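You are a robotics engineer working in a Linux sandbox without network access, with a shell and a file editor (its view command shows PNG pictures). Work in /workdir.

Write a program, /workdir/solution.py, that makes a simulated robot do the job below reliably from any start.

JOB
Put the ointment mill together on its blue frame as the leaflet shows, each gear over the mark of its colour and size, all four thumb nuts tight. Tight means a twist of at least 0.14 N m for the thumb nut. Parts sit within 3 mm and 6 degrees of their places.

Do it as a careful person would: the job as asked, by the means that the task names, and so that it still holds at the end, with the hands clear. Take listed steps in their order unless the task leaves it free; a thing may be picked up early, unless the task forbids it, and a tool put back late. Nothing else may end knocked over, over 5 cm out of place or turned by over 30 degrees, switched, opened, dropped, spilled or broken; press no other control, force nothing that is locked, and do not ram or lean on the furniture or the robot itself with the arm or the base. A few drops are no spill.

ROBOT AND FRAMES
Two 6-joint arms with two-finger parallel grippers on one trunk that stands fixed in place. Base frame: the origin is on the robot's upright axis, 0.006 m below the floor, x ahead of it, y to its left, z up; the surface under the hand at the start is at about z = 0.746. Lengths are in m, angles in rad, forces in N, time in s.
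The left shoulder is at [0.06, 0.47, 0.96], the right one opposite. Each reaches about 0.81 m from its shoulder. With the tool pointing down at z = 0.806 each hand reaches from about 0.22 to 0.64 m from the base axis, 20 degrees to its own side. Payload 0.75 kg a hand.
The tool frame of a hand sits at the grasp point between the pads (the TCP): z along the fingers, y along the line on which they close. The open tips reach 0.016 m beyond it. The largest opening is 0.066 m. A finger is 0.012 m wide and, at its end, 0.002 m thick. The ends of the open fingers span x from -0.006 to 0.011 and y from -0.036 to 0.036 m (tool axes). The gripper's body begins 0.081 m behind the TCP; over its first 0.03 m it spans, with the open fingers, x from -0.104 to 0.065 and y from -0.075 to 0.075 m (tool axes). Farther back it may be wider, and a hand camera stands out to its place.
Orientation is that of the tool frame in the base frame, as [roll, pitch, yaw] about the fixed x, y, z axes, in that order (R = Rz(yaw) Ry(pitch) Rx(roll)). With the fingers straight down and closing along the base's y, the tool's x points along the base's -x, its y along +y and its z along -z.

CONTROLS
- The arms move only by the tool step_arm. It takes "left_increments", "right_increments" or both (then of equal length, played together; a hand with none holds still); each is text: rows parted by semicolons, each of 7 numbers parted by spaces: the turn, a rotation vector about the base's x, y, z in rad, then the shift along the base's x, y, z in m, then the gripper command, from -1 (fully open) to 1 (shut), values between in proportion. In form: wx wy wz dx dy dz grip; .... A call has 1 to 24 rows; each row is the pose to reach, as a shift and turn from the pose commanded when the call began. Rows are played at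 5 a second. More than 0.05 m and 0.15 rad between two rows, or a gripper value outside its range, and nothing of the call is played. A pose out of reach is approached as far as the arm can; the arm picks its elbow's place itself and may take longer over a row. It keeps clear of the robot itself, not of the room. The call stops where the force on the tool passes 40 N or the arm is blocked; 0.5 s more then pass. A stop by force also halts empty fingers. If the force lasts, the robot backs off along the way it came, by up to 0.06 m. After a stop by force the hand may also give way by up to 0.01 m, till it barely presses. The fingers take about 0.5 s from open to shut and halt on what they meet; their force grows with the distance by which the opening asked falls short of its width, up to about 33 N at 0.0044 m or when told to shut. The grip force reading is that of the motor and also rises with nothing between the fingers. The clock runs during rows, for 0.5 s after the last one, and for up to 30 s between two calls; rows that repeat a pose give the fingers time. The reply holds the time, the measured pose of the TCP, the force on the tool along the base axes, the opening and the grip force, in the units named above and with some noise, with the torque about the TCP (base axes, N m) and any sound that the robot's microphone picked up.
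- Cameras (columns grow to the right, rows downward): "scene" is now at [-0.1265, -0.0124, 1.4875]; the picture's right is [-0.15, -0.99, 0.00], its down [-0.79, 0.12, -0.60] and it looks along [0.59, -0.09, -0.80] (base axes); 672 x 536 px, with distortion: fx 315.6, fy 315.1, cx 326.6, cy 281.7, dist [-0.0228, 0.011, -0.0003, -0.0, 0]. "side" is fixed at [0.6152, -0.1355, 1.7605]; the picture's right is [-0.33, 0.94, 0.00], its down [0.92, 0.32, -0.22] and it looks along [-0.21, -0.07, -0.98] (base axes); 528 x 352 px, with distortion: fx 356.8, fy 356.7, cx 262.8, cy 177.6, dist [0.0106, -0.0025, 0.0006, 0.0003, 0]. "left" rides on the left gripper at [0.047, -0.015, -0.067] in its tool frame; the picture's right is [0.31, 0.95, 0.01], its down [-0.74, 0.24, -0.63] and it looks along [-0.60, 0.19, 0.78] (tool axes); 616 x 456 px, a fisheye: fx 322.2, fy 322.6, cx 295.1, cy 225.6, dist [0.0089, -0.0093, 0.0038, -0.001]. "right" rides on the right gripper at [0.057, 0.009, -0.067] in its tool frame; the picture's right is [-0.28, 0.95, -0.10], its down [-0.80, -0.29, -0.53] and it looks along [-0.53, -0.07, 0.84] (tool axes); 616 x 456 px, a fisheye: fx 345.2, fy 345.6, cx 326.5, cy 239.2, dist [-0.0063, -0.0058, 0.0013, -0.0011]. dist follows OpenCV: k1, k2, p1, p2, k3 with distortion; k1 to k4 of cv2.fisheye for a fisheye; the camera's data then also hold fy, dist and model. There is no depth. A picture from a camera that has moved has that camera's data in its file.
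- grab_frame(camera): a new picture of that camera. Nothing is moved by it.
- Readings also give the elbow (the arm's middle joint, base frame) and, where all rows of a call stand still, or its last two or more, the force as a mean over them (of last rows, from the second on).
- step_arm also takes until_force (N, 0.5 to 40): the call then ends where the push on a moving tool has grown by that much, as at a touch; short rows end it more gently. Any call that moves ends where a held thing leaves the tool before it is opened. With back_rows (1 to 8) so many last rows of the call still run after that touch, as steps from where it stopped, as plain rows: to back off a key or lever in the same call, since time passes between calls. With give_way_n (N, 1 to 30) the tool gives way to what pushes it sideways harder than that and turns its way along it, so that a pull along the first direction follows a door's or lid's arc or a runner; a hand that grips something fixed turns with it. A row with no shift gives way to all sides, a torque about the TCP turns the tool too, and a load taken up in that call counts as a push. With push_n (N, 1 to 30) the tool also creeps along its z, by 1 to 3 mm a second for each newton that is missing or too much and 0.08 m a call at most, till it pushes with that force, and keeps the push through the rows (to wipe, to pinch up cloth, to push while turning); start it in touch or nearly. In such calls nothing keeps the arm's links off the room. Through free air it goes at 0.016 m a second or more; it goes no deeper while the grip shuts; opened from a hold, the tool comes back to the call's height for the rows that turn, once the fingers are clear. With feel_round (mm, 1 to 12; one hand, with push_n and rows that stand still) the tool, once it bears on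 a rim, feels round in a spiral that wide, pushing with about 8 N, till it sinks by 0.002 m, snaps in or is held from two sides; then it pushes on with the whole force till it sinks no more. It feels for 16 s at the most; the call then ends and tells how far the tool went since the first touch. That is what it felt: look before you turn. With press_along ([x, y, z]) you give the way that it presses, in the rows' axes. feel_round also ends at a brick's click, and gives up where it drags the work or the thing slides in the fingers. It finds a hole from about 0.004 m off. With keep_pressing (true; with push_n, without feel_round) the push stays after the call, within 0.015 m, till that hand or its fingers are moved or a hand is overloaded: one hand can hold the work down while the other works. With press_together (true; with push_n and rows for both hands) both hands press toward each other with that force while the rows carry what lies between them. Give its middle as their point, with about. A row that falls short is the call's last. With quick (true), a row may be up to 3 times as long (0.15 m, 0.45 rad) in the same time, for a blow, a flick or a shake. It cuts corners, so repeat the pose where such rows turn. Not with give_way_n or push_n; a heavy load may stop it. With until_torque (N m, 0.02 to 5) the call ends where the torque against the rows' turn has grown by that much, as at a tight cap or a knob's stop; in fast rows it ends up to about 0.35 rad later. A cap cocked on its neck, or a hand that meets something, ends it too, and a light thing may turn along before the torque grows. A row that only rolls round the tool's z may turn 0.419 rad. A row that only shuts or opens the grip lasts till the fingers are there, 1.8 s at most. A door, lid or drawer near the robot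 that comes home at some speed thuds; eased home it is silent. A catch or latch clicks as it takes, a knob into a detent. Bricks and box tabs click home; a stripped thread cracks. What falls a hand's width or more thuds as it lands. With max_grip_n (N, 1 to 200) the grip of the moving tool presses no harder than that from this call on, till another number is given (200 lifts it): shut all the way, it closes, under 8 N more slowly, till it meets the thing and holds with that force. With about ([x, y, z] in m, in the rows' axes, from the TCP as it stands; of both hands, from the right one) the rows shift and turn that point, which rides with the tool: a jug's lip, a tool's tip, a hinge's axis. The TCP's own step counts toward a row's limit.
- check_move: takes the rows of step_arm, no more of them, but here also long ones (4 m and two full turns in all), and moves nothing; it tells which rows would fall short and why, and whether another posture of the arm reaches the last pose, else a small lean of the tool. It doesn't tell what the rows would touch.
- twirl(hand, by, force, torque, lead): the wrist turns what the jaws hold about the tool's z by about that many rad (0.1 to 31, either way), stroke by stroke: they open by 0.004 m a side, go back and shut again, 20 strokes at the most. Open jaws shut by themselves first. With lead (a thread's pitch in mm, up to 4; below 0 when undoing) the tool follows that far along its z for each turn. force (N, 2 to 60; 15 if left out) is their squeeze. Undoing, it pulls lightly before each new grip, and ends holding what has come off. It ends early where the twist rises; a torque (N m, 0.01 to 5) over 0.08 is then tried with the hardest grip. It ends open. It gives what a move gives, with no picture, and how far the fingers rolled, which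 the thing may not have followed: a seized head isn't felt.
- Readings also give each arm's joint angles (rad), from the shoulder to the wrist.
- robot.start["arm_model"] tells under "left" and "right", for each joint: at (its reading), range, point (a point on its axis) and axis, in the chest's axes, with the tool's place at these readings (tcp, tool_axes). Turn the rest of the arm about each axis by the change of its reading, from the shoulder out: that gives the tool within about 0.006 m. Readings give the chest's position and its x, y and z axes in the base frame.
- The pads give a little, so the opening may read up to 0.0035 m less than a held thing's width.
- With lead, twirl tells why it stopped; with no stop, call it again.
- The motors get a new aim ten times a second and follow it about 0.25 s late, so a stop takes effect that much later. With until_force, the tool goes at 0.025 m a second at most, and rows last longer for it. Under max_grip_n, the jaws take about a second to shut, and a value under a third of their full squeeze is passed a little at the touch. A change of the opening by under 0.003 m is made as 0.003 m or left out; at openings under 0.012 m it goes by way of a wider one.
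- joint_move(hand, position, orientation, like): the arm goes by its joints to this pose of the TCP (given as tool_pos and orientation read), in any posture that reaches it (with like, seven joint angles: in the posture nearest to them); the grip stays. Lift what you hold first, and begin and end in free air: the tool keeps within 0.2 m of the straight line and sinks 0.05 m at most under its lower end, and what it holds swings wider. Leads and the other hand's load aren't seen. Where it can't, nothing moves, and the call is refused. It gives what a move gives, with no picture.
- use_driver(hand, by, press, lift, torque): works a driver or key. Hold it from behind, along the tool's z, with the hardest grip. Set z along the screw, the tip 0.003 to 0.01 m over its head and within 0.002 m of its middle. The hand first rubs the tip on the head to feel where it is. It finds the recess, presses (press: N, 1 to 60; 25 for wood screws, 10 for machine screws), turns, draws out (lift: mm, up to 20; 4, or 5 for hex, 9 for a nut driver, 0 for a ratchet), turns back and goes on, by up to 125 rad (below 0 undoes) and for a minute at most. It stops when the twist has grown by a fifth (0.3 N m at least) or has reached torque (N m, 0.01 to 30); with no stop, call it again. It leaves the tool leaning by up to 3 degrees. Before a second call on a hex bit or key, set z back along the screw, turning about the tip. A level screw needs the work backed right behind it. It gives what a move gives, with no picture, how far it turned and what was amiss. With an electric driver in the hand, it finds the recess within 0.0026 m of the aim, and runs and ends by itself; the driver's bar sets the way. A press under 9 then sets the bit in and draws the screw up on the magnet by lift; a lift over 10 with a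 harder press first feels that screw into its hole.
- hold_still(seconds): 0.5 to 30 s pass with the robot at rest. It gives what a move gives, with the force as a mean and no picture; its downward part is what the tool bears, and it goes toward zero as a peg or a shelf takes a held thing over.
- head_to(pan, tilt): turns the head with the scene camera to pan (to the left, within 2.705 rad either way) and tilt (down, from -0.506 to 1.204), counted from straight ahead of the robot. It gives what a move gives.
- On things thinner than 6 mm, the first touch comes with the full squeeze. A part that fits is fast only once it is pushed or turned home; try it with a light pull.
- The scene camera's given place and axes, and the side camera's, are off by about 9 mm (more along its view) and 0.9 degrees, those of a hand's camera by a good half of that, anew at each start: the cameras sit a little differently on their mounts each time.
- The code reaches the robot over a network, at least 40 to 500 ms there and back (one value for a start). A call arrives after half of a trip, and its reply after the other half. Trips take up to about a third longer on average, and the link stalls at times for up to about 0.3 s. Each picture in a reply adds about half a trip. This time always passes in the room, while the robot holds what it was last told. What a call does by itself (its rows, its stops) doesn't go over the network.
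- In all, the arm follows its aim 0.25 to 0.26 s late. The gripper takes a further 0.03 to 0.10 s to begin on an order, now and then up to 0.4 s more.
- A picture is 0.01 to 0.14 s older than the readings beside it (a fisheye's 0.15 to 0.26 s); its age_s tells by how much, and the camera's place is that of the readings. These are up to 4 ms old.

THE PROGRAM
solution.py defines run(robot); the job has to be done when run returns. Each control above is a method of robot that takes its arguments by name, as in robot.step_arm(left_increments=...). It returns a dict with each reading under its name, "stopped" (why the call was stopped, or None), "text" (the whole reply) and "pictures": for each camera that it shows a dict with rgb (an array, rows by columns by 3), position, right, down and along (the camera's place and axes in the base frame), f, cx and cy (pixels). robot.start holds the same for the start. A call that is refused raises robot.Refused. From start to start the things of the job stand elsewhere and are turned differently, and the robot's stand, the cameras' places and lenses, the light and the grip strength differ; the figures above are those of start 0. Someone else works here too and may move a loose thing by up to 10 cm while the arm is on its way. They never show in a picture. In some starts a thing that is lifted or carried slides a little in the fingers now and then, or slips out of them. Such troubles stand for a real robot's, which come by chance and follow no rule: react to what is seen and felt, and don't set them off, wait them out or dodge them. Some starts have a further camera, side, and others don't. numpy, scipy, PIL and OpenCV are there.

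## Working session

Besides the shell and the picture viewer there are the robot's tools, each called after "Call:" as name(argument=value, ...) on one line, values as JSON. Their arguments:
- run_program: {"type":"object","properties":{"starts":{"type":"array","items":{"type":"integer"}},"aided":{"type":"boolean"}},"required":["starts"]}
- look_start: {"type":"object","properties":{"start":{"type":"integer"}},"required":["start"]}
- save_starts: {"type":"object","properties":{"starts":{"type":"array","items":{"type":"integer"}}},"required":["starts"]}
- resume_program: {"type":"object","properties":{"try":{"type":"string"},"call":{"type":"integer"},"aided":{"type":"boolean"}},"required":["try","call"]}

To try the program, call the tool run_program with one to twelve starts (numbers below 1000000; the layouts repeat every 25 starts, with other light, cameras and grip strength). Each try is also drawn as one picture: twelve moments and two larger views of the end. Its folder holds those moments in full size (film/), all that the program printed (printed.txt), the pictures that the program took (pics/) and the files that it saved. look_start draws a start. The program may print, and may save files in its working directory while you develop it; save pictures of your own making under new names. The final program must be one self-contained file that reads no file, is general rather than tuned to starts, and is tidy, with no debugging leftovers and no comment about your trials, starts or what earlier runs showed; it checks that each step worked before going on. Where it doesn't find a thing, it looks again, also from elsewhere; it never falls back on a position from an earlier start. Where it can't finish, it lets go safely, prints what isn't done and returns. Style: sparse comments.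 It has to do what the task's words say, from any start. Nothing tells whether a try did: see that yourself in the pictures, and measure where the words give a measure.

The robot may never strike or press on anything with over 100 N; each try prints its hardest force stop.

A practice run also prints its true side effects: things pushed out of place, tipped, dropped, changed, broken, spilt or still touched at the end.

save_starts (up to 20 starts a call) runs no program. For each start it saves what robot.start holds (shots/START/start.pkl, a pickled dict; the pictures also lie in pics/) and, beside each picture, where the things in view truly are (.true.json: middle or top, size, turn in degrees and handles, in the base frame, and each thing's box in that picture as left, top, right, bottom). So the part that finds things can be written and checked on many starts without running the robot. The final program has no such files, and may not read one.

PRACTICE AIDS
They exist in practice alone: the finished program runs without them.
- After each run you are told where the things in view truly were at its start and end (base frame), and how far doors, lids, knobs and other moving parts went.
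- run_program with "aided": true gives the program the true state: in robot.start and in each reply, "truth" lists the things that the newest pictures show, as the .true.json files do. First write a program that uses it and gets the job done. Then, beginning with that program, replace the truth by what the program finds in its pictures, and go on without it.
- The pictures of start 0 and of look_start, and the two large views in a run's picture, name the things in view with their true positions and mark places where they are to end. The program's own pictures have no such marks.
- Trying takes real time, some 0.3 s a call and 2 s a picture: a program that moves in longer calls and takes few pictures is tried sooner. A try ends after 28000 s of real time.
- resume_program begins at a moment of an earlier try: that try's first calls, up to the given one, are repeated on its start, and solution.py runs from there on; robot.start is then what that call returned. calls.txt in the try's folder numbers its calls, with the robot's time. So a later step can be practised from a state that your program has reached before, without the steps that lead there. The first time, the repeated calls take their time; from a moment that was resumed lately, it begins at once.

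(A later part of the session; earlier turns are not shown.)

```bash
cd /workdir; cat src/h_world.py src/j_work.py
```

```text
# ---------------------------------------------------------------- the things on the table

WORKSPACE = ((0.2, 0.76), (-0.66, 0.46))
KIT = (GUARD, DRIVE, FEED, OUTLET, CHUTE, NUT, HOPPER, POT, BAR)
FLIP = pose(R=rot(EZ * np.pi))


class Part(Body):
    def __init__(self, kind, world, T):
        super().__init__(kind.name, kind.shape, world.table, inv(world.table.T) @ T, world.scale)
        self.kind, self.seat, self.tight, self.carry, self.origin = kind, None, False, None, None

    def twins(self):
        """Its pose, and the one that it may be mistaken for."""
        return [self.T, self.T @ FLIP][:1 + (self.shape.folds == 2 > self.kind.turns)]


class Lost(Trouble):
    """A part is not where it was thought to be."""

    def __init__(self, part):
        super().__init__(f"the {part.name} is not where it was")
        self.part = part


class World:
    """Where the table, the frame and the parts are believed to be."""

    def __init__(self):
        self.belief = Belief()
        self.table, self.scale = Node(None, pose((0.45, 0, 0.74))), Numbers([0.96])
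        self.belief.start(self.table.offset, [0, 0, 8 * MM, 0, 0, 0])
        self.belief.start(self.scale, [0.03])
        self.frame, self.cradle, self.cradle_home, self.parts = None, None, None, []
        self.rear, self.sides, self.overview = WORKSPACE[0][1], WORKSPACE[1], None

    @property
    def size(self):
        return self.scale.value[0]

    @property
    def height(self):
        return self.table.T[2, 3]

    @property
    def bodies(self):
        return [body for body in (self.frame, self.cradle) if body] + self.parts

    def solids(self, *left_out):
        return [body.solid() for body in self.bodies if body not in left_out]

    @property
    def mill(self):
        return [self.frame] + [part for part in self.parts if part.seat]

    def loose(self, *kinds):
        return [part for part in self.parts if part.kind in kinds and not part.seat]

    def seat_pose(self, seat, frame=None):
        return (self.frame.T if frame is None else frame) @ flat_pose(*np.array(seat[:3]) * MM * self.size, seat[3] * DEG)

    def occupant(self, seat):
        return next((part for part in self.parts if part.seat == seat), None)

    def place(self, part, seat, T):
        """Of the poses in which a part fits its seat, the one most like T."""
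        seated, arc = self.seat_pose(seat), 2 * np.pi / part.kind.turns
        turn = np.round(wrap(yaw_of(T) - yaw_of(seated)) / arc) * arc
        return Node(self.frame, inv(self.frame.T) @ seated @ flat_pose(0, 0, -THREAD * self.size * part.tight, turn))

    def doubt(self, part, shift, turn, afresh=True):
        """Lets a part be off by about this much, in the ways in which it can move."""
        if part.parent is self.table and part.kind not in ROLLERS:
            spread = np.kron(np.eye(2), part.T[:3, :3].T) * [shift, shift, 0.2 * MM, 0, 0, turn]
        else:
            spread = [shift, shift, min(shift, 2 * MM), turn, turn / 2, turn]
        if afresh:
            self.belief.drop(part.offset)
        self.belief.loosen(part.offset, spread)

    def judge(self, part, views):
        """Fits the part to the views and tells how well it agrees with them, from 0 to 1."""
        share, amount = fit(self.belief, [(view, part) for view in views], self.bodies)
        colours = paint_share(views, part, self.bodies) if part.parent is self.table else 1.0
        return share * amount / (amount + 6) * min(1.0, colours / 0.65)

    def track(self, part, views, least=0.5, poses=None):
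        """Refines a part from the best of some poses; changes nothing where the pictures don't bear it out."""
        before, best, after = self.belief.snapshot(), least, None
        for T in poses or [part.T]:
            part.hang(part.parent, T)
            score = self.judge(part, views)
            if score > best:
                best, after = score, self.belief.snapshot()
            self.belief.restore(before)
        self.belief.restore(after or before)
        return best if after else 0.0

    def best_views(self, part, views, count=4):
        solid = part.solid()
        worth = [view.refresh().edges(solid, self.solids(part) + [b.solid() for b in view.blockers])[2].sum()
                 / norm(view.eye - solid.middle) for view in views]
        return [views[i] for i in np.argsort(worth)[::-1][:count]]

    def find(self, kind, views, region=WORKSPACE, count=1):
        """Looks for parts of one kind and adds those that it finds."""
        rest = pose(EZ * (self.height + CRADLE_HEIGHT * self.size * (kind in ROLLERS)))
        trials, before, found = [], self.belief.snapshot(), []
        for T in scan(views, Part(kind, self, rest), rest, region, self.bodies)[:10 + 6 * count]:
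            if len(trials) < 3 + 2 * count or sum(score > 0.62 for score, _ in trials) < count:
                part = Part(kind, self, T)
                self.doubt(part, 5 * MM, 3 * DEG)
                trials.append((self.track(part, self.best_views(part, views), 0.52, part.twins()), part.T))
                self.belief.restore(before)
        for score, T in sorted(trials, key=lambda trial: -trial[0]):
            part = Part(kind, self, T)
            inside = part.solid().world(part.shape.inside)
            if score and len(found) < count and all(s.distance(inside, MM) > 0 for s in self.solids(self.cradle)):
                self.parts.append(part)
                found.append(part)
        return found

    def forget(self, part):
        self.parts.remove(part)
        self.belief.drop(part.offset)

    def bound(self, overview):
        """Notes the stretch of table that the kit takes up, and the cradle under the rollers."""
        middles = np.array([body.solid().middle for body in self.bodies])
        ends = [body.solid().world(body.shape.corners)[:, 0].max() for body in [self.frame] + self.loose(*ROLLERS)]
        self.rear = max(*ends, middles[:, 0].max() + 0.03) + 0.01
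        self.sides, self.overview = (middles[:, 1].min(), middles[:, 1].max() + 0.05), overview
        rollers = self.loose(*ROLLERS)
        x, y = np.mean([roller.T[:2, 3] for roller in rollers], 0)
        self.cradle_home = flat_pose(x, y, self.height, yaw_of(rollers[0].T))
        self.cradle = Body("cradle", CRADLE, self.table, inv(self.table.T) @ self.cradle_home, self.scale)
        for roller in rollers:
            roller.hang(self.cradle, roller.T)

    def is_bare(self, solid):
        """Whether the first look around showed nothing but table top under the solid and beside it."""
        points = solid.world(solid.shape.middle + (solid.shape.half + 0.012) * np.c_[OFFSETS, 0 * OFFSETS[:, 0]][::12])
        points[:, 2] = self.height
        view = self.overview.refresh()
        return view.paints[(PAINTS.index("steel"), *view.cell(view.project(points)))].mean() > 0.9


# ---------------------------------------------------------------- moving about and looking

class Worker:
    """Moves the arms through free air and keeps the belief up to date."""

    def __init__(self, robot):
        self.world = World()
        self.belief = self.world.belief
        self.rig = Rig(robot, self.belief)
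        self.arms = self.rig.arms
        self.plan = Planner(self.world, self.arms)

    def travel(self, arm, goal):
        for pace in np.array([1, 0.6, 0.4, 0.3]) * (0.028 if arm.load else 0.042):
            route = self.plan.route(arm, goal)
            if goal is not arm.parking and arm.other.grip and self.plan.crosses(arm, [arm.q] + route):
                self.park(arm.other)
            free = arm.follow(route, pace)
            if arm.load and not arm.holding:
                raise Lost(arm.load)
            if free and arm.ease():
                return arm.anchor() if arm.adrift and not arm.load else None
        raise Trouble(f"the {arm.name} arm doesn't get through")

    def park(self, arm):
        if norm(gap(arm.parking, arm.hand.T)[:3]) > 0.04:
            self.travel(arm, arm.parking)

    def look_from(self, arm, T):
        arm.grip = WIDEST
        self.travel(arm, T)
        return self.rig.look(arm)

    def look_over(self, x, y, count=1):
        """Views of a place on the table by the hand on that side."""
        arm = self.arms[int(y < 0)]
        return [self.look_from(arm, T) for T in self.plan.tour(arm, np.array([x, y, self.world.height]), count)]

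    def spot_frame(self):
        """Finds the frame roughly with the head's camera."""
        world, rest = self.world, pose(EZ * self.world.height)
        frame = Part(FRAME, world, rest)
        for pan, tilt, least in ((-0.1, 0.93, 0.72), (0.25, 0.8, 0.7), (-0.45, 0.8, 0.65), (0.0, 0.95, 0.5)):
            self.rig.turn_head(pan, tilt)
            view = self.rig.overview()
            world.doubt(frame, 8 * MM, 3 * DEG)
            before = self.belief.snapshot()
            if world.track(frame, [view], least, scan([view], frame, rest, ((0.34, 0.76), (-0.36, 0.2)), [])[:10]):
                (x, y), yaw = frame.T[:2, 3], yaw_of(frame.T)
                self.belief.restore(before)
                frame.hang(world.table, flat_pose(x, y, world.height, yaw))
                world.doubt(frame, 0.017, 3 * DEG)
                world.frame = frame
                return view
        raise Trouble("the frame is not to be seen")

    def calibrate(self, views, overview):
        """Learns the cameras' mounts from the fingers, and the arms' errors from the frame."""
        world, belief = self.world, self.belief
        for arm in self.arms:
            fit(belief, [(v, finger) for v in views if v.camera.offset is arm.mount for finger in v.blockers[:2]])
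            belief.loosen(arm.mount, [0.3 * MM] * 3 + [0] * 3)
        for view in views:
            belief.start(view.camera.parent.offset, view.camera.parent.parent.slack())
        prior, good = belief.cov, []
        for view in views * 2:
            if view not in good and world.track(world.frame, [view]):
                good.append(view)
        if any(sum(view.camera.offset is arm.mount for view in good) < 3 for arm in self.arms):
            raise Trouble("the hands' cameras don't show the frame clearly")
        belief.cov = prior
        fit(belief, [(view, world.frame) for view in good], search=False)
        for settled in (world.scale, world.table.offset, *(arm.mount for arm in self.arms)):
            belief.fix(settled)
        belief.start(overview.camera.offset, [8 * MM, 8 * MM, 12 * MM] + [0.9 * DEG] * 3)
        fit(belief, [(overview, world.frame)])

    def survey(self):
        world = self.world
        for arm in self.arms:
            self.park(arm)
        overview, near, wide = self.spot_frame(), [], []
        middle = world.frame.T[:3, 3]
        for arm in self.arms:
            near += [self.look_from(arm, T) for T in self.plan.tour(arm, middle + EZ * 0.04, 6)]
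            for ahead, aside, slant in ((0.05, 0.27, 30), (-0.16, 0.22, 20)):
                target = middle + (ahead, aside * arm.side - 0.02, 0)
                wide.append(self.look_from(arm, outlook(arm, target, 0.38, 17, slant, 0)))
            self.park(arm)
        self.calibrate(near + wide, overview)
        for kind in KIT:
            world.find(kind, [overview] + wide + near[::2], count=self.missing(kind))
        for view in near + wide:
            self.belief.drop(view.camera.parent.offset)
        self.search_table()
        world.bound(overview)

    def missing(self, kind):
        return sum(k is kind for k, _ in STEPS) - sum(part.kind is kind for part in self.world.parts)

    def search_table(self, around=None):
        """Looks the table over, place by place, until no part is missing."""
        places = [np.array(place) for place in itertools.product((0.34, 0.58), (0.24, 0.02, -0.2, -0.42))]
        if around is not None:
            places = [around] + sorted(places, key=lambda place: norm(place - around))
        for x, y in places:
            kinds = [kind for kind in KIT if self.missing(kind)]
            views = self.look_over(x, y, 3) if kinds else []
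            for kind in kinds:
                self.world.find(kind, views, ((x - 0.14, x + 0.14), (y - 0.14, y + 0.14)), self.missing(kind))
        for kind in filter(self.missing, KIT):
            raise Trouble(f"a {kind.name} is not to be found")

    def regain(self, part):
        """Finds a part again, near where it was thought to be or else anywhere on the table."""
        world, around = self.world, part.T[:2, 3]
        if part.parent is not world.table:
            world.doubt(part, 5 * MM, 8 * DEG)
            if world.track(part, self.look_over(*around, 3), 0.5):
                return
        world.forget(part)
        self.search_table(around)

    def follow_mill(self, views):
        """Fits the frame and what sits on it to new views."""
        world, before = self.world, self.belief.snapshot()
        for shift, turn in ((0.5 * MM, 0.2 * DEG), (6 * MM, 3 * DEG)):
            world.doubt(world.frame, shift, turn, afresh=False)
            if fit(self.belief, [(view, body) for view in views for body in world.mill], world.bodies)[0] > 0.5:
                return True
            self.belief.restore(before)
        return False

    def regain_frame(self):
        """Finds the frame again after it has moved."""
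        world, frame = self.world, self.world.frame
        for arm in self.arms:
            self.park(arm)
        view, (x, y) = self.rig.overview(), frame.T[:2, 3]
        peaks = scan([view], frame, pose(EZ * world.height), ((x - 0.14, x + 0.14), (y - 0.14, y + 0.14)), [])
        world.doubt(frame, 6 * MM, 3 * DEG)
        world.track(frame, [view], 0.3, [frame.T] + peaks[:4])
        views = [self.look_from(arm, T) for arm in self.arms if not arm.load
                 for T in self.plan.tour(arm, frame.T[:3, 3] + EZ * 0.04, 1)]
        if not self.follow_mill(views):
            raise Trouble("the frame is not to be seen")

    def follow_load(self, arm, views):
        """Fits the part in the hand, which may have slid in the fingers."""
        part = arm.load
        for slide, swivel in ((2 * MM, 3 * DEG), (6 * MM, 12 * DEG)):
            about_tips = np.linalg.solve(twist_matrix(part.offset.value), twist_matrix(pose(TIP * 0.6)))
            self.belief.start(part.offset, about_tips * [slide, 0.5 * MM, slide, swivel / 2, swivel, swivel / 3])
            if self.world.track(part, views, 0.55 if slide < 3 * MM else 0.37):
                return True
        return False

    def station(self, helper, part, poses):
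        """Brings the free hand to where it can watch; gives the arms whose cameras are then of use."""
        T = self.plan.vantage(helper, part, poses)
        for _ in range(2):
            if T is not None and not self.plan.crosses(helper, [helper.q] + self.plan.route(helper, T)):
                self.travel(helper, T)
                return [helper.other, helper]
            self.park(helper)
        return [helper.other]
```

```bash
cd /workdir; cat src/k_hand.py src/l_job.py
```

```text
# ---------------------------------------------------------------- taking hold and letting go

STROKE = 2.89


class Handler(Worker):
    """Picks, places, slides and turns things."""

    def sight(self, arm, part, shift, turn):
        """Fits a part that lies before the hand."""
        self.world.doubt(part, shift, turn)
        twins = part.twins()
        if not self.world.track(part, [self.rig.look(arm)], 0.45, twins):
            raise Lost(part)
        if part.T[:3, 0] @ twins[0][:3, 0] < 0:
            raise Trouble(f"the {part.name} lies the other way round")

    def reach_for(self, part, carry):
        """Brings the open fingers to either side of the part."""
        arm, hold, opening = carry.arm, self.plan.hold(carry.grasp), self.plan.opening(carry.grasp)
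        out = way_out(part.T @ hold)
        arm.grip = min(WIDEST, opening + 0.02)
        self.travel(arm, shifted(part.T @ hold, out * 0.05))
        self.sight(arm, part, 4 * MM, 2 * DEG)
        arm.grip = opening
        arm.settle(arm.hand, shifted(part.T @ hold, out * 0.027), 2 * MM)
        self.sight(arm, part, 1.5 * MM, 1 * DEG)
        self.close_in(arm, part.T @ hold)

    @staticmethod
    def close_in(arm, T):
        for distance, within, tries in ((0.02, 1.2 * MM, 5), (0.009, 1.2 * MM, 1), (0, 0.9 * MM, 4), (0, 1.8 * MM, 4)):
            arm.settle(arm.hand, shifted(T, way_out(T) * distance), within, tries)
        if norm(gap(T, arm.hand.T)[:3]) > 4 * MM:
            raise Trouble(f"the {arm.name} hand's fingers don't get to their place")

    def shut(self, part, carry):
        carry.arm.width = carry.grasp.width * self.world.size
        carry.arm.set_grip(0.0)
        self.check_grip(carry.arm, part)

    @staticmethod
    def check_grip(arm, part):
        if not arm.holding:
            raise Lost(part)

    @staticmethod
    def back_off(arm):
        arm.rise(way_out(arm.hand.T) * 0.04)

    def pick(self, part, carry):
        arm, hold = carry.arm, self.plan.hold(carry.grasp)
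        self.reach_for(part, carry)
        self.shut(part, carry)
        part.origin, part.carry = part.origin or Node(part.parent, part.offset.value), carry
        off = gap(inv(hold) @ inv(part.T) @ arm.hand.T, np.eye(4)) * [1, 0, 1, 0, 1, 0]
        part.hang(arm.hand, arm.hand.T @ inv(hold @ nudged(np.eye(4), off)))
        arm.load, part.seat = part, None
        arm.rise(EZ * 0.022)
        self.check_grip(arm, part)
        self.follow_load(arm, [self.rig.look(arm)])

    def watch(self, arm, eyes):
        self.check_grip(arm, arm.load)
        views = [self.rig.look(eye) for eye in eyes]
        if not self.follow_mill(views):
            raise Lost(self.world.frame)
        if not self.follow_load(arm, views):
            raise Lost(arm.load)

    @staticmethod
    def sink(arm, target, floor, patience=3):
        """Lowers the load, kept over the target, till it is down to `floor` or rests; gives the height left."""
        part, bias = arm.load, arm.bias
        heights = [np.inf] * patience + [part.T[2, 3] - target[2, 3]]
        while floor < heights[-1] < heights[-1 - patience] - 1.5 * MM:
            step = gap(target, part.T)
            step[2] = -np.clip(heights[-1] - max(floor, 0), 2.5 * MM, 4.5 * MM)
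            free = arm.steer(step, part.T[:3, 3])
            heights.append(part.T[2, 3] - target[2, 3])
            if not free:
                break
        arm.bias = bias
        return heights[-1]

    def insert(self, part, place, eyes):
        """Dips the held part into its place, each time a little to another side, till it goes in."""
        arm, drop, entry = part.carry.arm, part.carry.drop, part.kind.entry * self.world.size
        for attempt in range(15):
            if attempt % 3 == 0:
                arm.settle(part, shifted(place.T, EZ * (entry + 6 * MM)), 1.2 * MM)
                self.watch(arm, eyes)
            aside = 0.45 * MM * np.sqrt(max(0, attempt - 1)) * rot(EZ * 2.4 * attempt)[0]
            arm.settle(part, shifted(place.T, aside + EZ * (entry + 3 * MM)), 0.6 * MM, 5)
            height = self.sink(arm, shifted(place.T, aside), drop + MM if drop else -3 * MM, 3 + attempt // 5)
            self.check_grip(arm, part)
            if height < drop + min(2.5 * MM, entry / 2):
                self.watch(arm, eyes)
                if self.misfit(part, shifted(place.T, EZ * np.clip(height, 0, drop))) < 1:
                    return
        raise Trouble(f"the {part.name} doesn't go home")

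    @staticmethod
    def misfit(part, target):
        """How far a part is from a pose, as a share of what may be allowed."""
        error = gap(part.T, target)
        error[5] *= part.kind.turns < 3
        return max(norm(error[:3]) / (2.7 * MM), norm(error[3:]) / (4 * DEG))

    def release(self, part, parent, T):
        arm, grasp, obstacles = part.carry.arm, part.carry.grasp, self.world.solids(part)
        plays = [play for play in np.arange(3 * MM, grasp.play, MM)
                 if self.plan.grip_space(arm, arm.hand.T, self.plan.opening(grasp, play), obstacles) > MM]
        arm.relax()
        arm.set_grip(self.plan.opening(grasp, max(plays, default=3 * MM)))
        part.hang(parent, T)
        arm.load = None
        self.back_off(arm)

    def set_down(self, part, target, parent):
        """Puts the held part on the table, or back into the cradle."""
        arm = part.carry.arm
        self.travel(arm, shifted(target, EZ * 0.02) @ inv(part.offset.value))
        self.follow_load(arm, [self.rig.look(arm)])
        arm.settle(part, shifted(target, EZ * 0.012), 1.5 * MM, 4)
        self.sink(arm, target, -MM)
        self.release(part, parent, flat_pose(*part.T[:2, 3], target[2, 3], yaw_of(part.T)))
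        self.sight(arm, part, 3 * MM, 2 * DEG)

    def fit_in(self, part, seat):
        """Puts the held part into its place on the frame."""
        arm, place = part.carry.arm, self.world.place(part, seat, part.carry.target)
        gate = place.T @ pose(part.kind.gate)
        self.travel(arm, gate @ inv(part.offset.value))
        eyes = self.station(arm.other, part, [gate, place.T])
        self.watch(arm, eyes)
        self.insert(part, place, eyes)
        self.release(part, self.world.frame, place.T)
        views = [self.rig.look(eye) for eye in eyes]
        self.follow_mill(views)
        self.check_seat(part, seat, views)

    def check_seat(self, part, seat, views):
        part.seat = None
        self.world.doubt(part, 1.5 * MM, 1.5 * DEG)
        if not self.world.track(part, views, 0.42):
            raise Lost(part)
        if self.misfit(part, self.world.place(part, seat, part.T).T) > 1:
            raise Trouble(f"the {part.name} doesn't sit right")
        part.seat = seat

    def slide(self, body, handle, carries, track):
        """Slides a body over the table by one hold on `handle`, or by two, which can also turn it."""
        arms = [carry.arm for carry in carries]
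        for carry in carries:
            self.reach_for(handle, carry)
            self.shut(handle, carry)
        start, first, biases = body.T, np.array([arm.hand.T[:3, 3] for arm in arms]), [arm.bias for arm in arms]
        for T in track + track[-1:] * 5:
            error, moves = gap(T, body.T), {}
            if T is track[-1] and norm(error[:2]) < 7 * MM and abs(error[5]) < 3 * DEG:
                break
            step = error / max(1, norm(error[:2]) / 0.025, abs(error[5]) / 0.1)
            rows = 6 if min(arm.q[2] for arm in arms) > EASY_BEND else 9
            for arm, point in zip(arms, apply(nudged(body.T, step) @ inv(start), first)):
                shift = point - arm.hand.T[:3, 3]
                rising = arm.solve(shifted(arm.hand.T, shift * (1, 1, 0)))[1] < arm.q[1]
                aim = shifted(arm.aimed, EZ * (point[2] - arm.aimed[2, 3] + (9 * MM if rising else 0)))
                own = np.r_[shift[:2], 0, step[3:]]
                moves[arm] = [arm.solve(nudged(aim, own * (i + 1) / rows)) for i in range(rows)]
            self.rig.play(moves)
            now = np.array([arm.hand.T[:3, 3] for arm in arms])
            turn = swing(*[(points[-1] - points[0]) * (1, 1, 0) for points in (first, now)]) if arms[1:] else 0 * EZ
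            body.hang(body.parent, shifted(turned(start, turn, first.mean(0)), (now - first).mean(0) * (1, 1, 0)))
            for arm in arms:
                self.check_grip(arm, handle)
        for arm, bias in zip(arms, biases):
            arm.bias = bias
            arm.relax()
        for carry in carries:
            carry.arm.set_grip(self.plan.opening(carry.grasp))
            self.back_off(carry.arm)

    @staticmethod
    def wring(arm, free):
        """One stroke, by short steps past the `free` angle; true where the nut has come tight."""
        start, opening, twists = arm.hand.T, arm.opening, [0.0] * 3
        while arm.aim[5] < STROKE:
            step = min(0.1 if max(twists[-3:]) > 0.6 * TIGHT else max(0.4, free), STROKE + 0.01 - arm.aim[5])
            arm.roll(arm.aim[5] + step)
            twists.append(arm.twist)
            free -= step
            # On a nut that turns no farther, weak fingers begin to roll off sideways.
            rolling_off = norm(gap(arm.hand.T, start)[:2]) > 4 * MM and arm.opening < opening - MM
            if rolling_off or (np.mean(twists[-3:]) > TIGHT and twists[-1] > TIGHT):
                return max(twists) > TIGHT + 0.03
        return False

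    def screw_down(self, nut, carry, spot, bottom):
        """Turns the nut stroke by stroke till it is tight, which is expected at the height `bottom`."""
        arm = carry.arm
        for stroke in range(13):
            arm.roll(-STROKE)
            error = spot - EZ * min(stroke, 5) * 0.8 * MM - arm.hand.T[:3, 3]
            if norm(error * (1, 1, 0.6)) > 1.8 * MM:
                arm.glide(0.7 * error)
            self.shut(nut, carry)
            free = 2 * np.pi * ((nut.T[2, 3] - bottom) / PITCH - 1.2)
            nut.hang(nut.parent, shifted(nut.T, -EZ * PITCH * STROKE / np.pi))
            tight = self.wring(arm, free)
            arm.set_grip(self.plan.opening(carry.grasp))
            if tight:
                return
        raise Trouble("a thumb nut doesn't get tight")


# ---------------------------------------------------------------- the job

class Assembly(Handler):
    """The steps of the leaflet."""

    def __init__(self, robot):
        super().__init__(robot)
        self.work_place = None

    def persist(self, step, *arguments, tries=5):
        for _ in range(tries - 1):
            try:
                return step(*arguments)
            except Trouble as trouble:
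                self.recover(trouble)
        return step(*arguments)

    def recover(self, trouble):
        """Empties the hands and finds again what was lost."""
        lost = [arm.load for arm in self.arms if arm.load] + [getattr(trouble, "part", None)]
        for arm in self.arms:
            self.plan.failures.append((arm, arm.hand.T))
            self.let_go(arm)
        if self.world.frame in lost:
            self.regain_frame()
        for part in self.world.parts[:]:
            if part in lost:
                self.regain(part)

    def let_go(self, arm):
        """Puts down what the hand holds and takes it back into free air."""
        part, world = arm.load, self.world
        if part and arm.holding:
            with contextlib.suppress(Trouble):
                if part.kind in ROLLERS:
                    self.set_down(part, part.origin.T, part.origin.parent)
                else:
                    carry = self.plan.ferry(part, [world.frame.solid()], arms=[arm], holds=[part.carry.grasp])
                    self.set_down(part, carry.target, world.table)
        if arm.load and arm.holding:
            self.sink(arm, shifted(part.T, EZ * (world.height - part.T[2, 3])), 0)
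        if arm.load:
            part.hang(world.table, part.T)
            arm.load = None
        if arm.grip == 0:
            arm.set_grip(min(WIDEST, max(arm.opening, arm.width) + 8 * MM))
            self.back_off(arm)

    def put_aside(self, part, carry):
        self.pick(part, carry)
        self.set_down(part, carry.target, self.world.table)

    def clear_way(self, body, track, blockers):
        keep_out = [self.world.cradle.solid(self.world.cradle_home), self.world.frame.solid(self.work_place)]
        for part in blockers:
            self.put_aside(part, self.plan.ferry(part, keep_out + [body.solid(T) for T in track]))

    def shift_cradle(self, track):
        """Slides the cradle by one of the rollers that lie in it."""
        cradle = self.world.cradle
        carry, roller = self.easiest([part for part in self.world.parts if part.parent is cradle],
                                     lambda part: track[-1] @ part.offset.value)
        if not carry:
            raise Trouble("the rollers are out of reach")
        self.slide(cradle, roller, [carry], track)

    def least_bend(self, cradle):
        """How straight an elbow gets in fetching the rollers with the cradle at this pose; 0 where one can't be had."""
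        world, bends = self.world, []
        with world.frame.supposed(self.work_place), world.cradle.supposed(cradle):
            for kind, seat in STEPS[:len(ROLLERS)]:
                roller = world.loose(kind)[0]
                carry = self.plan.best_carry(roller, [world.seat_pose(seat)])
                if not carry:
                    return 0.0
                bends.append(carry.arm.solve(roller.T @ self.plan.hold(carry.grasp))[2])
        return min(bends)

    def bring_rollers(self):
        """Draws the cradle nearer if a roller lies out of reach."""
        cradle = self.world.cradle
        self.work_place = self.plan.frame_track()[0][-1]
        farthest = self.plan.roller_reach(cradle.T)
        if self.least_bend(cradle.T) > (0.62 if farthest > EASY_REACH + 0.01 else 0):
            return
        for reach in np.arange(min(EASY_REACH, farthest - 0.02), 0.48, -0.025):
            track, blockers = self.plan.cradle_track(reach)
            if self.least_bend(shifted(track[-1], EX * 8 * MM)):
                self.clear_way(cradle, track, blockers)
                return self.shift_cradle(track)

    def return_cradle(self):
        cradle, home = self.world.cradle, self.world.cradle_home
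        if norm(gap(home, cradle.T)[:2]) > 0.03:
            far = self.plan.roller_reach(home) > EASY_REACH
            self.shift_cradle(line(cradle.T, shifted(home, capped(gap(cradle.T, home)[:3], 0.02 * far)), 0.025))

    def bring_frame(self):
        """Slides the frame into easy reach, after clearing its way."""
        frame = self.world.frame
        for _ in range(4):
            if frame.T[0, 3] < 0.37 and np.isfinite(self.plan.work_strain(frame.T, 8 * MM)):
                return
            track, blockers = self.plan.frame_track()
            self.work_place = track[-1]
            self.clear_way(frame, track, blockers)
            self.slide(frame, frame, *self.plan.stud_holds(track))
            self.world.doubt(frame, 5 * MM, 3 * DEG)
            if not self.follow_mill([self.rig.look(arm) for arm in self.arms]):
                raise Lost(frame)
        raise Trouble("the frame doesn't come into reach")

    def easiest(self, parts, target_of):
        options = [(self.plan.best_carry(part, [target_of(part)]), part) for part in parts]
        return min(options, key=lambda option: option[0].cost if option[0] else np.inf)

    def install(self, kind, seat):
        world = self.world
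        if self.missing(kind):
            raise Trouble(f"a {kind.name} is not to be found")
        if kind in ROLLERS and [part.parent for part in world.loose(*ROLLERS)] == [world.cradle]:
            self.return_cradle()
        parts = [part for part in world.loose(kind) if part.parent is world.frame] or world.loose(kind)
        if self.misfit(parts[0], world.place(parts[0], seat, parts[0].T).T) < 1:
            parts[0].seat = seat
            return
        for _ in range(3):
            carry, part = self.easiest(parts, lambda part: world.seat_pose(seat))
            if carry:
                self.pick(part, carry)
                return self.fit_in(part, seat)
            if kind not in ROLLERS:
                self.put_aside(part, self.plan.relay(part, world.seat_pose(seat)))
        raise Trouble(f"the {kind.name} is out of reach")

    def tighten(self, nut):
        world, seat = self.world, nut.seat
        place = world.place(nut, seat, nut.T)
        with nut.supposed(place.T):
            carry = self.plan.best_carry(nut, [place.T], holds=[grasp for grasp in NUT.grasps if grasp.R[2, 2] < -0.999])
        if not carry:
            raise Trouble("a thumb nut is out of reach")
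        arm, spot = carry.arm, Node(place, pose(EZ * (0.027 - THREAD * world.size), carry.grasp.R))
        self.park(arm.other)
        arm.grip = self.plan.opening(carry.grasp)
        self.travel(arm, shifted(spot.T, EZ * 0.035))
        if not self.follow_mill([self.rig.look(arm)]):
            raise Lost(world.frame)
        self.close_in(arm, spot.T)
        arm.relax()
        self.screw_down(nut, carry, spot.T[:3, 3], place.T[2, 3] - THREAD * world.size)
        self.back_off(arm)
        nut.tight = True
        nut.hang(world.frame, world.place(nut, seat, nut.T).T)
        views = [self.rig.look(arm)]
        self.follow_mill(views)
        self.check_seat(nut, seat, views)

    def complete(self, kind, seat):
        if not self.world.occupant(seat):
            self.install(kind, seat)
        if kind is NUT and not self.world.occupant(seat).tight:
            self.tighten(self.world.occupant(seat))

    def inspect(self):
        """Looks at the finished mill from both sides: the parts that only rest on it must still be in place."""
        for arm in self.arms:
            self.park(arm)
        views = [self.look_from(arm, T) for arm in self.arms
                 for T in self.plan.tour(arm, self.world.frame.T[:3, 3] + EZ * 0.06, 1)]
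        self.follow_mill(views)
        for part in self.world.mill:
            if part.kind in (POT, CHUTE, GUARD, HOPPER):
                self.check_seat(part, part.seat, views)

    def build(self):
        for kind, seat in STEPS:
            self.persist(self.complete, kind, seat)
        self.inspect()

    def assemble(self):
        self.survey()
        self.persist(self.bring_rollers)
        self.persist(self.bring_frame)
        self.persist(self.build, tries=2)

    def withdraw(self):
        for step in (self.let_go, self.park):
            for arm in self.arms:
                with contextlib.suppress(Trouble):
                    step(arm)

    def left_undone(self):
        for kind, seat in STEPS:
            part = self.world.occupant(seat)
            if not part or (kind is NUT and not part.tight):
                yield f"{'tighten' if part else 'fit'} the {kind.name}"


def run(robot):
    job = Assembly(robot)
    try:
        job.assemble()
    except Trouble as trouble:
        print(f"Giving up: {trouble}.")
    job.withdraw()
    undone = ", ".join(job.left_undone())
    print(f"Not done: {undone}." if undone else "The mill is together and its four thumb nuts are tight.")
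```

```bash
cd /workdir; cat src/d_belief.py src/f_fit.py
```

```text
# ---------------------------------------------------------------- what is known, and how well

class Numbers:
    """Unknowns that add up."""

    def __init__(self, value):
        self.value = np.array(value, float)

    def nudge(self, step):
        self.value = self.value + step


class Offset(Numbers):
    """An unknown pose; its error is a shift and a turn in its own axes."""

    def nudge(self, step):
        self.value = self.value @ pose(step[:3], rot(step[3:]))


def twist_matrix(T):
    """Takes a shift and turn in the axes of T to the motion about the base's origin."""
    R = T[:3, :3]
    return np.block([[R, np.cross(T[:3, 3], R.T).T], [np.zeros((3, 3)), R]])


class Node:
    """A pose that hangs on its parent's."""

    def __init__(self, parent, offset):
        self.parent = parent
        self.offset = offset if isinstance(offset, Offset) else Offset(offset)

    @property
    def T(self):
        return self.offset.value if self.parent is None else self.parent.T @ self.offset.value

    def twists(self):
        return [(self.offset, twist_matrix(self.T))] + (self.parent.twists() if self.parent else [])

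    def hang(self, parent, T):
        self.parent, self.offset.value = parent, inv(parent.T) @ T

    @contextlib.contextmanager
    def supposed(self, T):
        kept = self.offset.value
        self.hang(self.parent, T)
        try:
            yield
        finally:
            self.offset.value = kept


class Solid:
    """A shape at a fixed pose."""

    def __init__(self, shape, T, scale=1.0):
        self.shape, self.T, self.scale = shape, T, scale
        self.middle = self.world(shape.middle)

    def local(self, points):
        return (points - self.T[:3, 3]) @ self.T[:3, :3] / self.scale

    def world(self, points):
        return apply(self.T, np.asarray(points) * self.scale)

    def hides(self, eye, points, grow):
        eye, points = self.local(eye), self.local(points)
        near = norm(np.cross(unit(points - eye), self.shape.middle - eye)) < self.shape.reach + grow
        if near.any():
            near[near] = np.isfinite(self.shape.crossings(eye, points[near], grow)).any(1)
        return near

    def distance(self, points, enough):
        """How near the points come, or `enough` where all are farther off."""
        points = self.local(points)
        near = (abs(points - self.shape.middle) < self.shape.half + enough).all(1)
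        return min(enough, self.shape.distance(points[near]).min()) if near.any() else enough

    def clearance(self, other, enough):
        if norm(self.middle - other.middle) > self.shape.reach + other.shape.reach + enough:
            return enough
        return min(a.distance(b.world(b.shape.wire), enough) for a, b in ((self, other), (other, self)))


class Body(Node):
    """A thing whose pose is being estimated."""

    def __init__(self, name, shape, parent, offset, scale=None):
        super().__init__(parent, offset)
        self.name, self.shape, self.scale = name, shape, scale or Numbers([1.0])

    def solid(self, T=None):
        return Solid(self.shape, self.T if T is None else T, self.scale.value[0])


class Belief:
    """The joint covariance of all unknowns."""

    def __init__(self):
        self.owners, self.cov = [], np.zeros((0, 0))

    def slot(self, unknown):
        return np.array([i for i, owner in enumerate(self.owners) if owner is unknown], int)

    def drop(self, unknown):
        keep = [i for i, owner in enumerate(self.owners) if owner is not unknown]
        self.owners, self.cov = [self.owners[i] for i in keep], self.cov[np.ix_(keep, keep)]

    def fix(self, unknown):
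        """Takes an unknown's value as certain."""
        slot = self.slot(unknown)
        self.cov = self.cov - self.cov[:, slot] @ np.linalg.pinv(self.cov[np.ix_(slot, slot)], 1e-9) @ self.cov[slot]
        self.drop(unknown)

    def loosen(self, unknown, spread):
        """Adds independent errors, given as standard deviations or as the columns of a matrix."""
        spread = np.diag(spread) if np.ndim(spread) == 1 else spread
        if unknown not in self.owners:
            self.owners = self.owners + [unknown] * len(spread)
        self.cov = np.pad(self.cov, (0, len(self.owners) - len(self.cov)))
        self.cov[np.ix_(self.slot(unknown), self.slot(unknown))] += spread @ spread.T

    def start(self, unknown, spread):
        self.drop(unknown)
        self.loosen(unknown, spread)

    def pass_on(self, old, keep, spread):
        """A new offset that keeps a share of the old one, which stays as it is from now on."""
        new = Offset(nudged(np.eye(4), keep * gap(old.value, np.eye(4))))
        factor = np.array([keep if owner is old else 1.0 for owner in self.owners])
        self.owners = [new if owner is old else owner for owner in self.owners]
        self.cov = self.cov * np.outer(factor, factor)
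        self.loosen(new, np.sqrt(1 - keep ** 2) * spread)
        return new

    def matrix(self, terms):
        result = np.zeros((len(terms[0][1]), len(self.owners)))
        for unknown, block in terms:
            if unknown in self.owners:
                result[:, self.slot(unknown)] += block
        return result

    def root(self):
        values, vectors = np.linalg.eigh(self.cov)
        return vectors * np.sqrt(np.maximum(values, 0))

    def nudge(self, step):
        for unknown in dict.fromkeys(self.owners):
            unknown.nudge(step[self.slot(unknown)])

    def snapshot(self):
        return self.owners, self.cov, {unknown: unknown.value for unknown in self.owners}

    def restore(self, snapshot):
        self.owners, self.cov, values = snapshot
        for unknown, value in values.items():
            unknown.value = value


# ---------------------------------------------------------------- fitting bodies to pictures

class Sighting:
    """The edges of one body in one view, and how they move with the unknowns."""

    def __init__(self, belief, root, view, body, others):
        solid = body.solid()
        hiding = [other.solid() for other in others + view.blockers if other is not body]
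        points, self.normals, self.weights = view.refresh().edges(solid, hiding)
        self.view, self.pixels = view, view.project(points)
        self.slopes = view.slopes(points, solid.T[:3, 3])
        self.across = (self.slopes * self.normals[..., None]).sum(1)
        motion = belief.matrix(body.twists()) - belief.matrix(view.camera.twists())
        self.motion = np.vstack([motion, belief.matrix([(body.scale, np.eye(1) / solid.scale)])]) @ root
        middle = points.mean(0) if len(points) else solid.middle
        blur = 0.1 * MM + 0.0005 * norm(middle - view.eye)
        floor = np.zeros((7, 7))
        floor[:6, :6] = twist_matrix(pose(middle)) * np.repeat([blur, blur / body.shape.reach], 3)
        floor[:, 6] = np.r_[solid.T[:3, 3] - middle, 0, 0, 0, 1] * blur / body.shape.reach
        self.floor = floor @ floor.T


def align(sightings, rng):
    """Searches the range that the belief allows for the step that lays the edges on those of the pictures."""
    picks = [rng.permutation(len(s.pixels))[:220] for s in sightings]
    moves = [(s.slopes[p] @ s.motion) for s, p in zip(sightings, picks)]
    stacked = np.concatenate(moves)
    _, sizes, axes = np.linalg.svd(stacked.reshape(-1, stacked.shape[2]), full_matrices=False)
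    sizes = sizes / np.sqrt(len(stacked))
    axes, sizes = axes[sizes > 0.7], sizes[sizes > 0.7]
    if not len(sizes) or sizes[0] < 1.5:
        return np.zeros(stacked.shape[2])
    moves = [m @ axes.T for m in moves]

    def merit(steps, width):
        total = 0
        for s, p, m in zip(sightings, picks, moves):
            cells = s.view.cell(s.pixels[p] + np.einsum("pak,nk->npa", m, steps, optimize=True))
            distances = np.float32(s.view.distances[(bin_of(s.normals[p]), *cells)])
            total = total + 1 / (1 + (distances / width) ** 2) @ s.weights[p]
        return total / len(stacked) - 0.004 * (steps ** 2).sum(1)

    steps = np.vstack([np.zeros(len(sizes)), 1.3 * rng.normal(size=(2500, len(sizes)))])
    for width in np.geomspace(max(2.0, sizes[0] / 4), 1.2, 7):
        best = steps[np.argsort(-merit(steps, width))[:40]]
        scatter = rng.normal(size=(800, len(sizes))) * np.minimum(0.6 * width / sizes, 0.6)
        steps = np.vstack([best, np.tile(best, (20, 1)) + scatter])
    return best[0] @ axes


def match(sightings, moved, span, widths):
    """Least squares on the nearest edges; gives the step, its information and the share of edges that agree."""
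    found = [s.view.steps(s.pixels, s.normals, span) for s in sightings]
    own = [np.zeros(7) for _ in sightings]
    for width in np.repeat(widths, 2):
        information, pull, terms, shares = np.eye(len(moved)), -moved, [], []
        for s, (offsets, strengths), twist in zip(sightings, found, own):
            fits = strengths * np.exp(-0.5 * ((offsets - (s.across @ twist)[:, None]) / width) ** 2)
            weights = s.weights * fits.max(1)
            weighted = s.across.T * weights * 0.3 / width ** 2
            h, c = weighted @ s.across, weighted @ offsets[np.arange(len(fits)), fits.argmax(1)]
            soften = np.linalg.inv(np.eye(7) + h @ s.floor)
            terms.append((soften @ h, soften @ c))
            information = information + s.motion.T @ terms[-1][0] @ s.motion
            pull = pull + s.motion.T @ terms[-1][1]
            shares.append(weights.sum())
        step = np.linalg.solve(information, pull)
        own = [s.motion @ step + s.floor @ (c - h @ s.motion @ step) for s, (h, c) in zip(sightings, terms)]
    return step, information, sum(shares) / sum(s.weights.sum() for s in sightings)


def fit(belief, pairs, others=(), search=True):
    """Updates the belief from (view, body) pairs; gives the share of edges that agree and how many there are."""
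    root, moved = belief.root(), np.zeros(len(belief.owners))
    for span, widths in [(0, None)] * search + [(7, (3, 2, 1.4)), (4, (1.4, 1.0))]:
        sightings = [Sighting(belief, root, view, body, list(others)) for view, body in pairs]
        sightings = [s for s in sightings if s.weights.sum() > 8]
        if not sightings:
            return 0.0, 0.0
        if widths is None:
            step = align(sightings, np.random.default_rng(0))
        else:
            step, information, share = match(sightings, moved, span, widths)
        belief.nudge(root @ step)
        moved = moved + step
    cov = root @ np.linalg.solve(information, root.T)
    belief.cov = (cov + cov.T) / 2
    return share, sum(s.weights.sum() for s in sightings)


def paint_share(views, body, others):
    """How well the colours agree, for the paint that agrees least."""
    solid, hits, counts = body.solid(), np.zeros(len(PAINTS)), np.zeros(len(PAINTS))
    for view in views:
        points, paints = body.shape.surface(solid.local(view.refresh().eye))
        points = solid.world(points)
        seen = view.sees(points, [other.solid() for other in others + view.blockers if other is not body])
        np.add.at(hits, paints, seen * view.paints[(paints, *view.cell(view.project(points)))])
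        np.add.at(counts, paints, seen)
    return min(((hits + 2) / (counts + 2))[PAINTS.index(paint)] for paint in body.shape.paints
               if paint != "steel" or set(body.shape.paints) == {"steel"})


TILE, CELLS = 0.14, 29
OFFSETS = np.array(list(itertools.product(np.linspace(-1, 1, CELLS), repeat=2)))
KNOTS = np.array(list(itertools.product((-1, 0, 1), (-1, 0, 1), (0,))))
BLEND = np.prod([np.where(k == 0, 1 - u * u, u * (u + k) / 2)
                 for u, k in zip(OFFSETS.T[..., None], KNOTS.T)], 0).astype(np.float32)


def tile_merit(view, evidence, solid):
    """How well the picture bears out the solid at each cell of the tile around it."""
    points, normals, weights = view.edges(solid, framed=False)
    every = slice(None, None, len(points) // 70 + 1)
    spots, paints = solid.shape.surface(solid.local(view.eye))
    points = np.vstack([points[every], solid.world(spots[::2])])
    layers = np.r_[bin_of(normals[every]), BINS + paints[::2]]
    weights = np.r_[weights[every] / weights[every].sum(), np.full(len(spots[::2]), 0.35 / len(spots[::2]))]
    knots = view.project(points + KNOTS[:, None] * TILE / 2).astype(np.float32) + np.float32(0.5)
    columns, rows = (np.clip(BLEND @ knots[..., i], 0, int(view.size[i]) - 1).astype(np.int32) for i in (0, 1))
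    return np.float32(evidence.take((layers * view.size[1] + rows) * view.size[0] + columns)) @ np.float32(weights)


def scan(views, body, rest, region, others):
    """The poses on the table, turned from `rest` about the upright, at which the body shows best."""
    others = [other.solid() for other in others if other is not body]
    hiding = [others + [b.solid() for b in view.refresh().blockers] for view in views]
    arc = 2 * np.pi / body.shape.folds
    count = int(arc * norm(apply(rest, body.shape.corners)[:, :2]).max() / (7 * MM)) + 1
    wanted = [PAINTS.index(paint) for paint in set(body.shape.paints)]
    evidence, peaks = {}, []
    for x, y in itertools.product(*(np.arange(low + TILE / 2, high + TILE / 2 - MM, TILE) for low, high in region)):
        height = apply(rest, body.shape.middle)[2]
        probes = np.c_[OFFSETS[::4] * (TILE / 2 + 0.7 * body.shape.reach) + (x, y), np.full(len(OFFSETS[::4]), height)]
        seen = [view.sees(probes, solids) for view, solids in zip(views, hiding)]
        worth = [s.mean() ** 2 / max(0.3, norm(view.eye - (x, y, height))) for view, s in zip(views, seen)]
        chosen = [i for i in np.argsort(worth)[::-1][:3] if seen[i].mean() > 0.15]
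        shown = [views[i].paints[(slice(None), *views[i].cell(views[i].project(probes[seen[i]])))] for i in chosen]
        if not chosen or not np.hstack(shown)[wanted].any(1).all():
            continue
        for i in chosen:
            if i not in evidence:
                evidence[i] = views[i].evidence(hiding[i], np.clip(0.7 / (views[i].eye[2] - height), 1.2, 4))
        yaws = np.arange(count) * arc / count
        merits = np.array([np.mean([tile_merit(views[i], evidence[i], body.solid(flat_pose(x, y, 0, yaw) @ rest))
                                    for i in chosen], 0) for yaw in yaws])
        best = merits.max(0).reshape(CELLS, CELLS)
        for cell in np.flatnonzero(best == cv2.dilate(best, np.ones((5, 5), np.uint8))):
            T = flat_pose(*(OFFSETS[cell] * TILE / 2 + (x, y)), 0, yaws[merits[:, cell].argmax()]) @ rest
            peaks.append((best.flat[cell], T))
    poses = []
    for _, T in sorted(peaks, key=lambda peak: -peak[0])[:80]:
        if all(norm(T[:2, 3] - known[:2, 3]) > 0.018 for known in poses):
            poses.append(T)
    return poses
```

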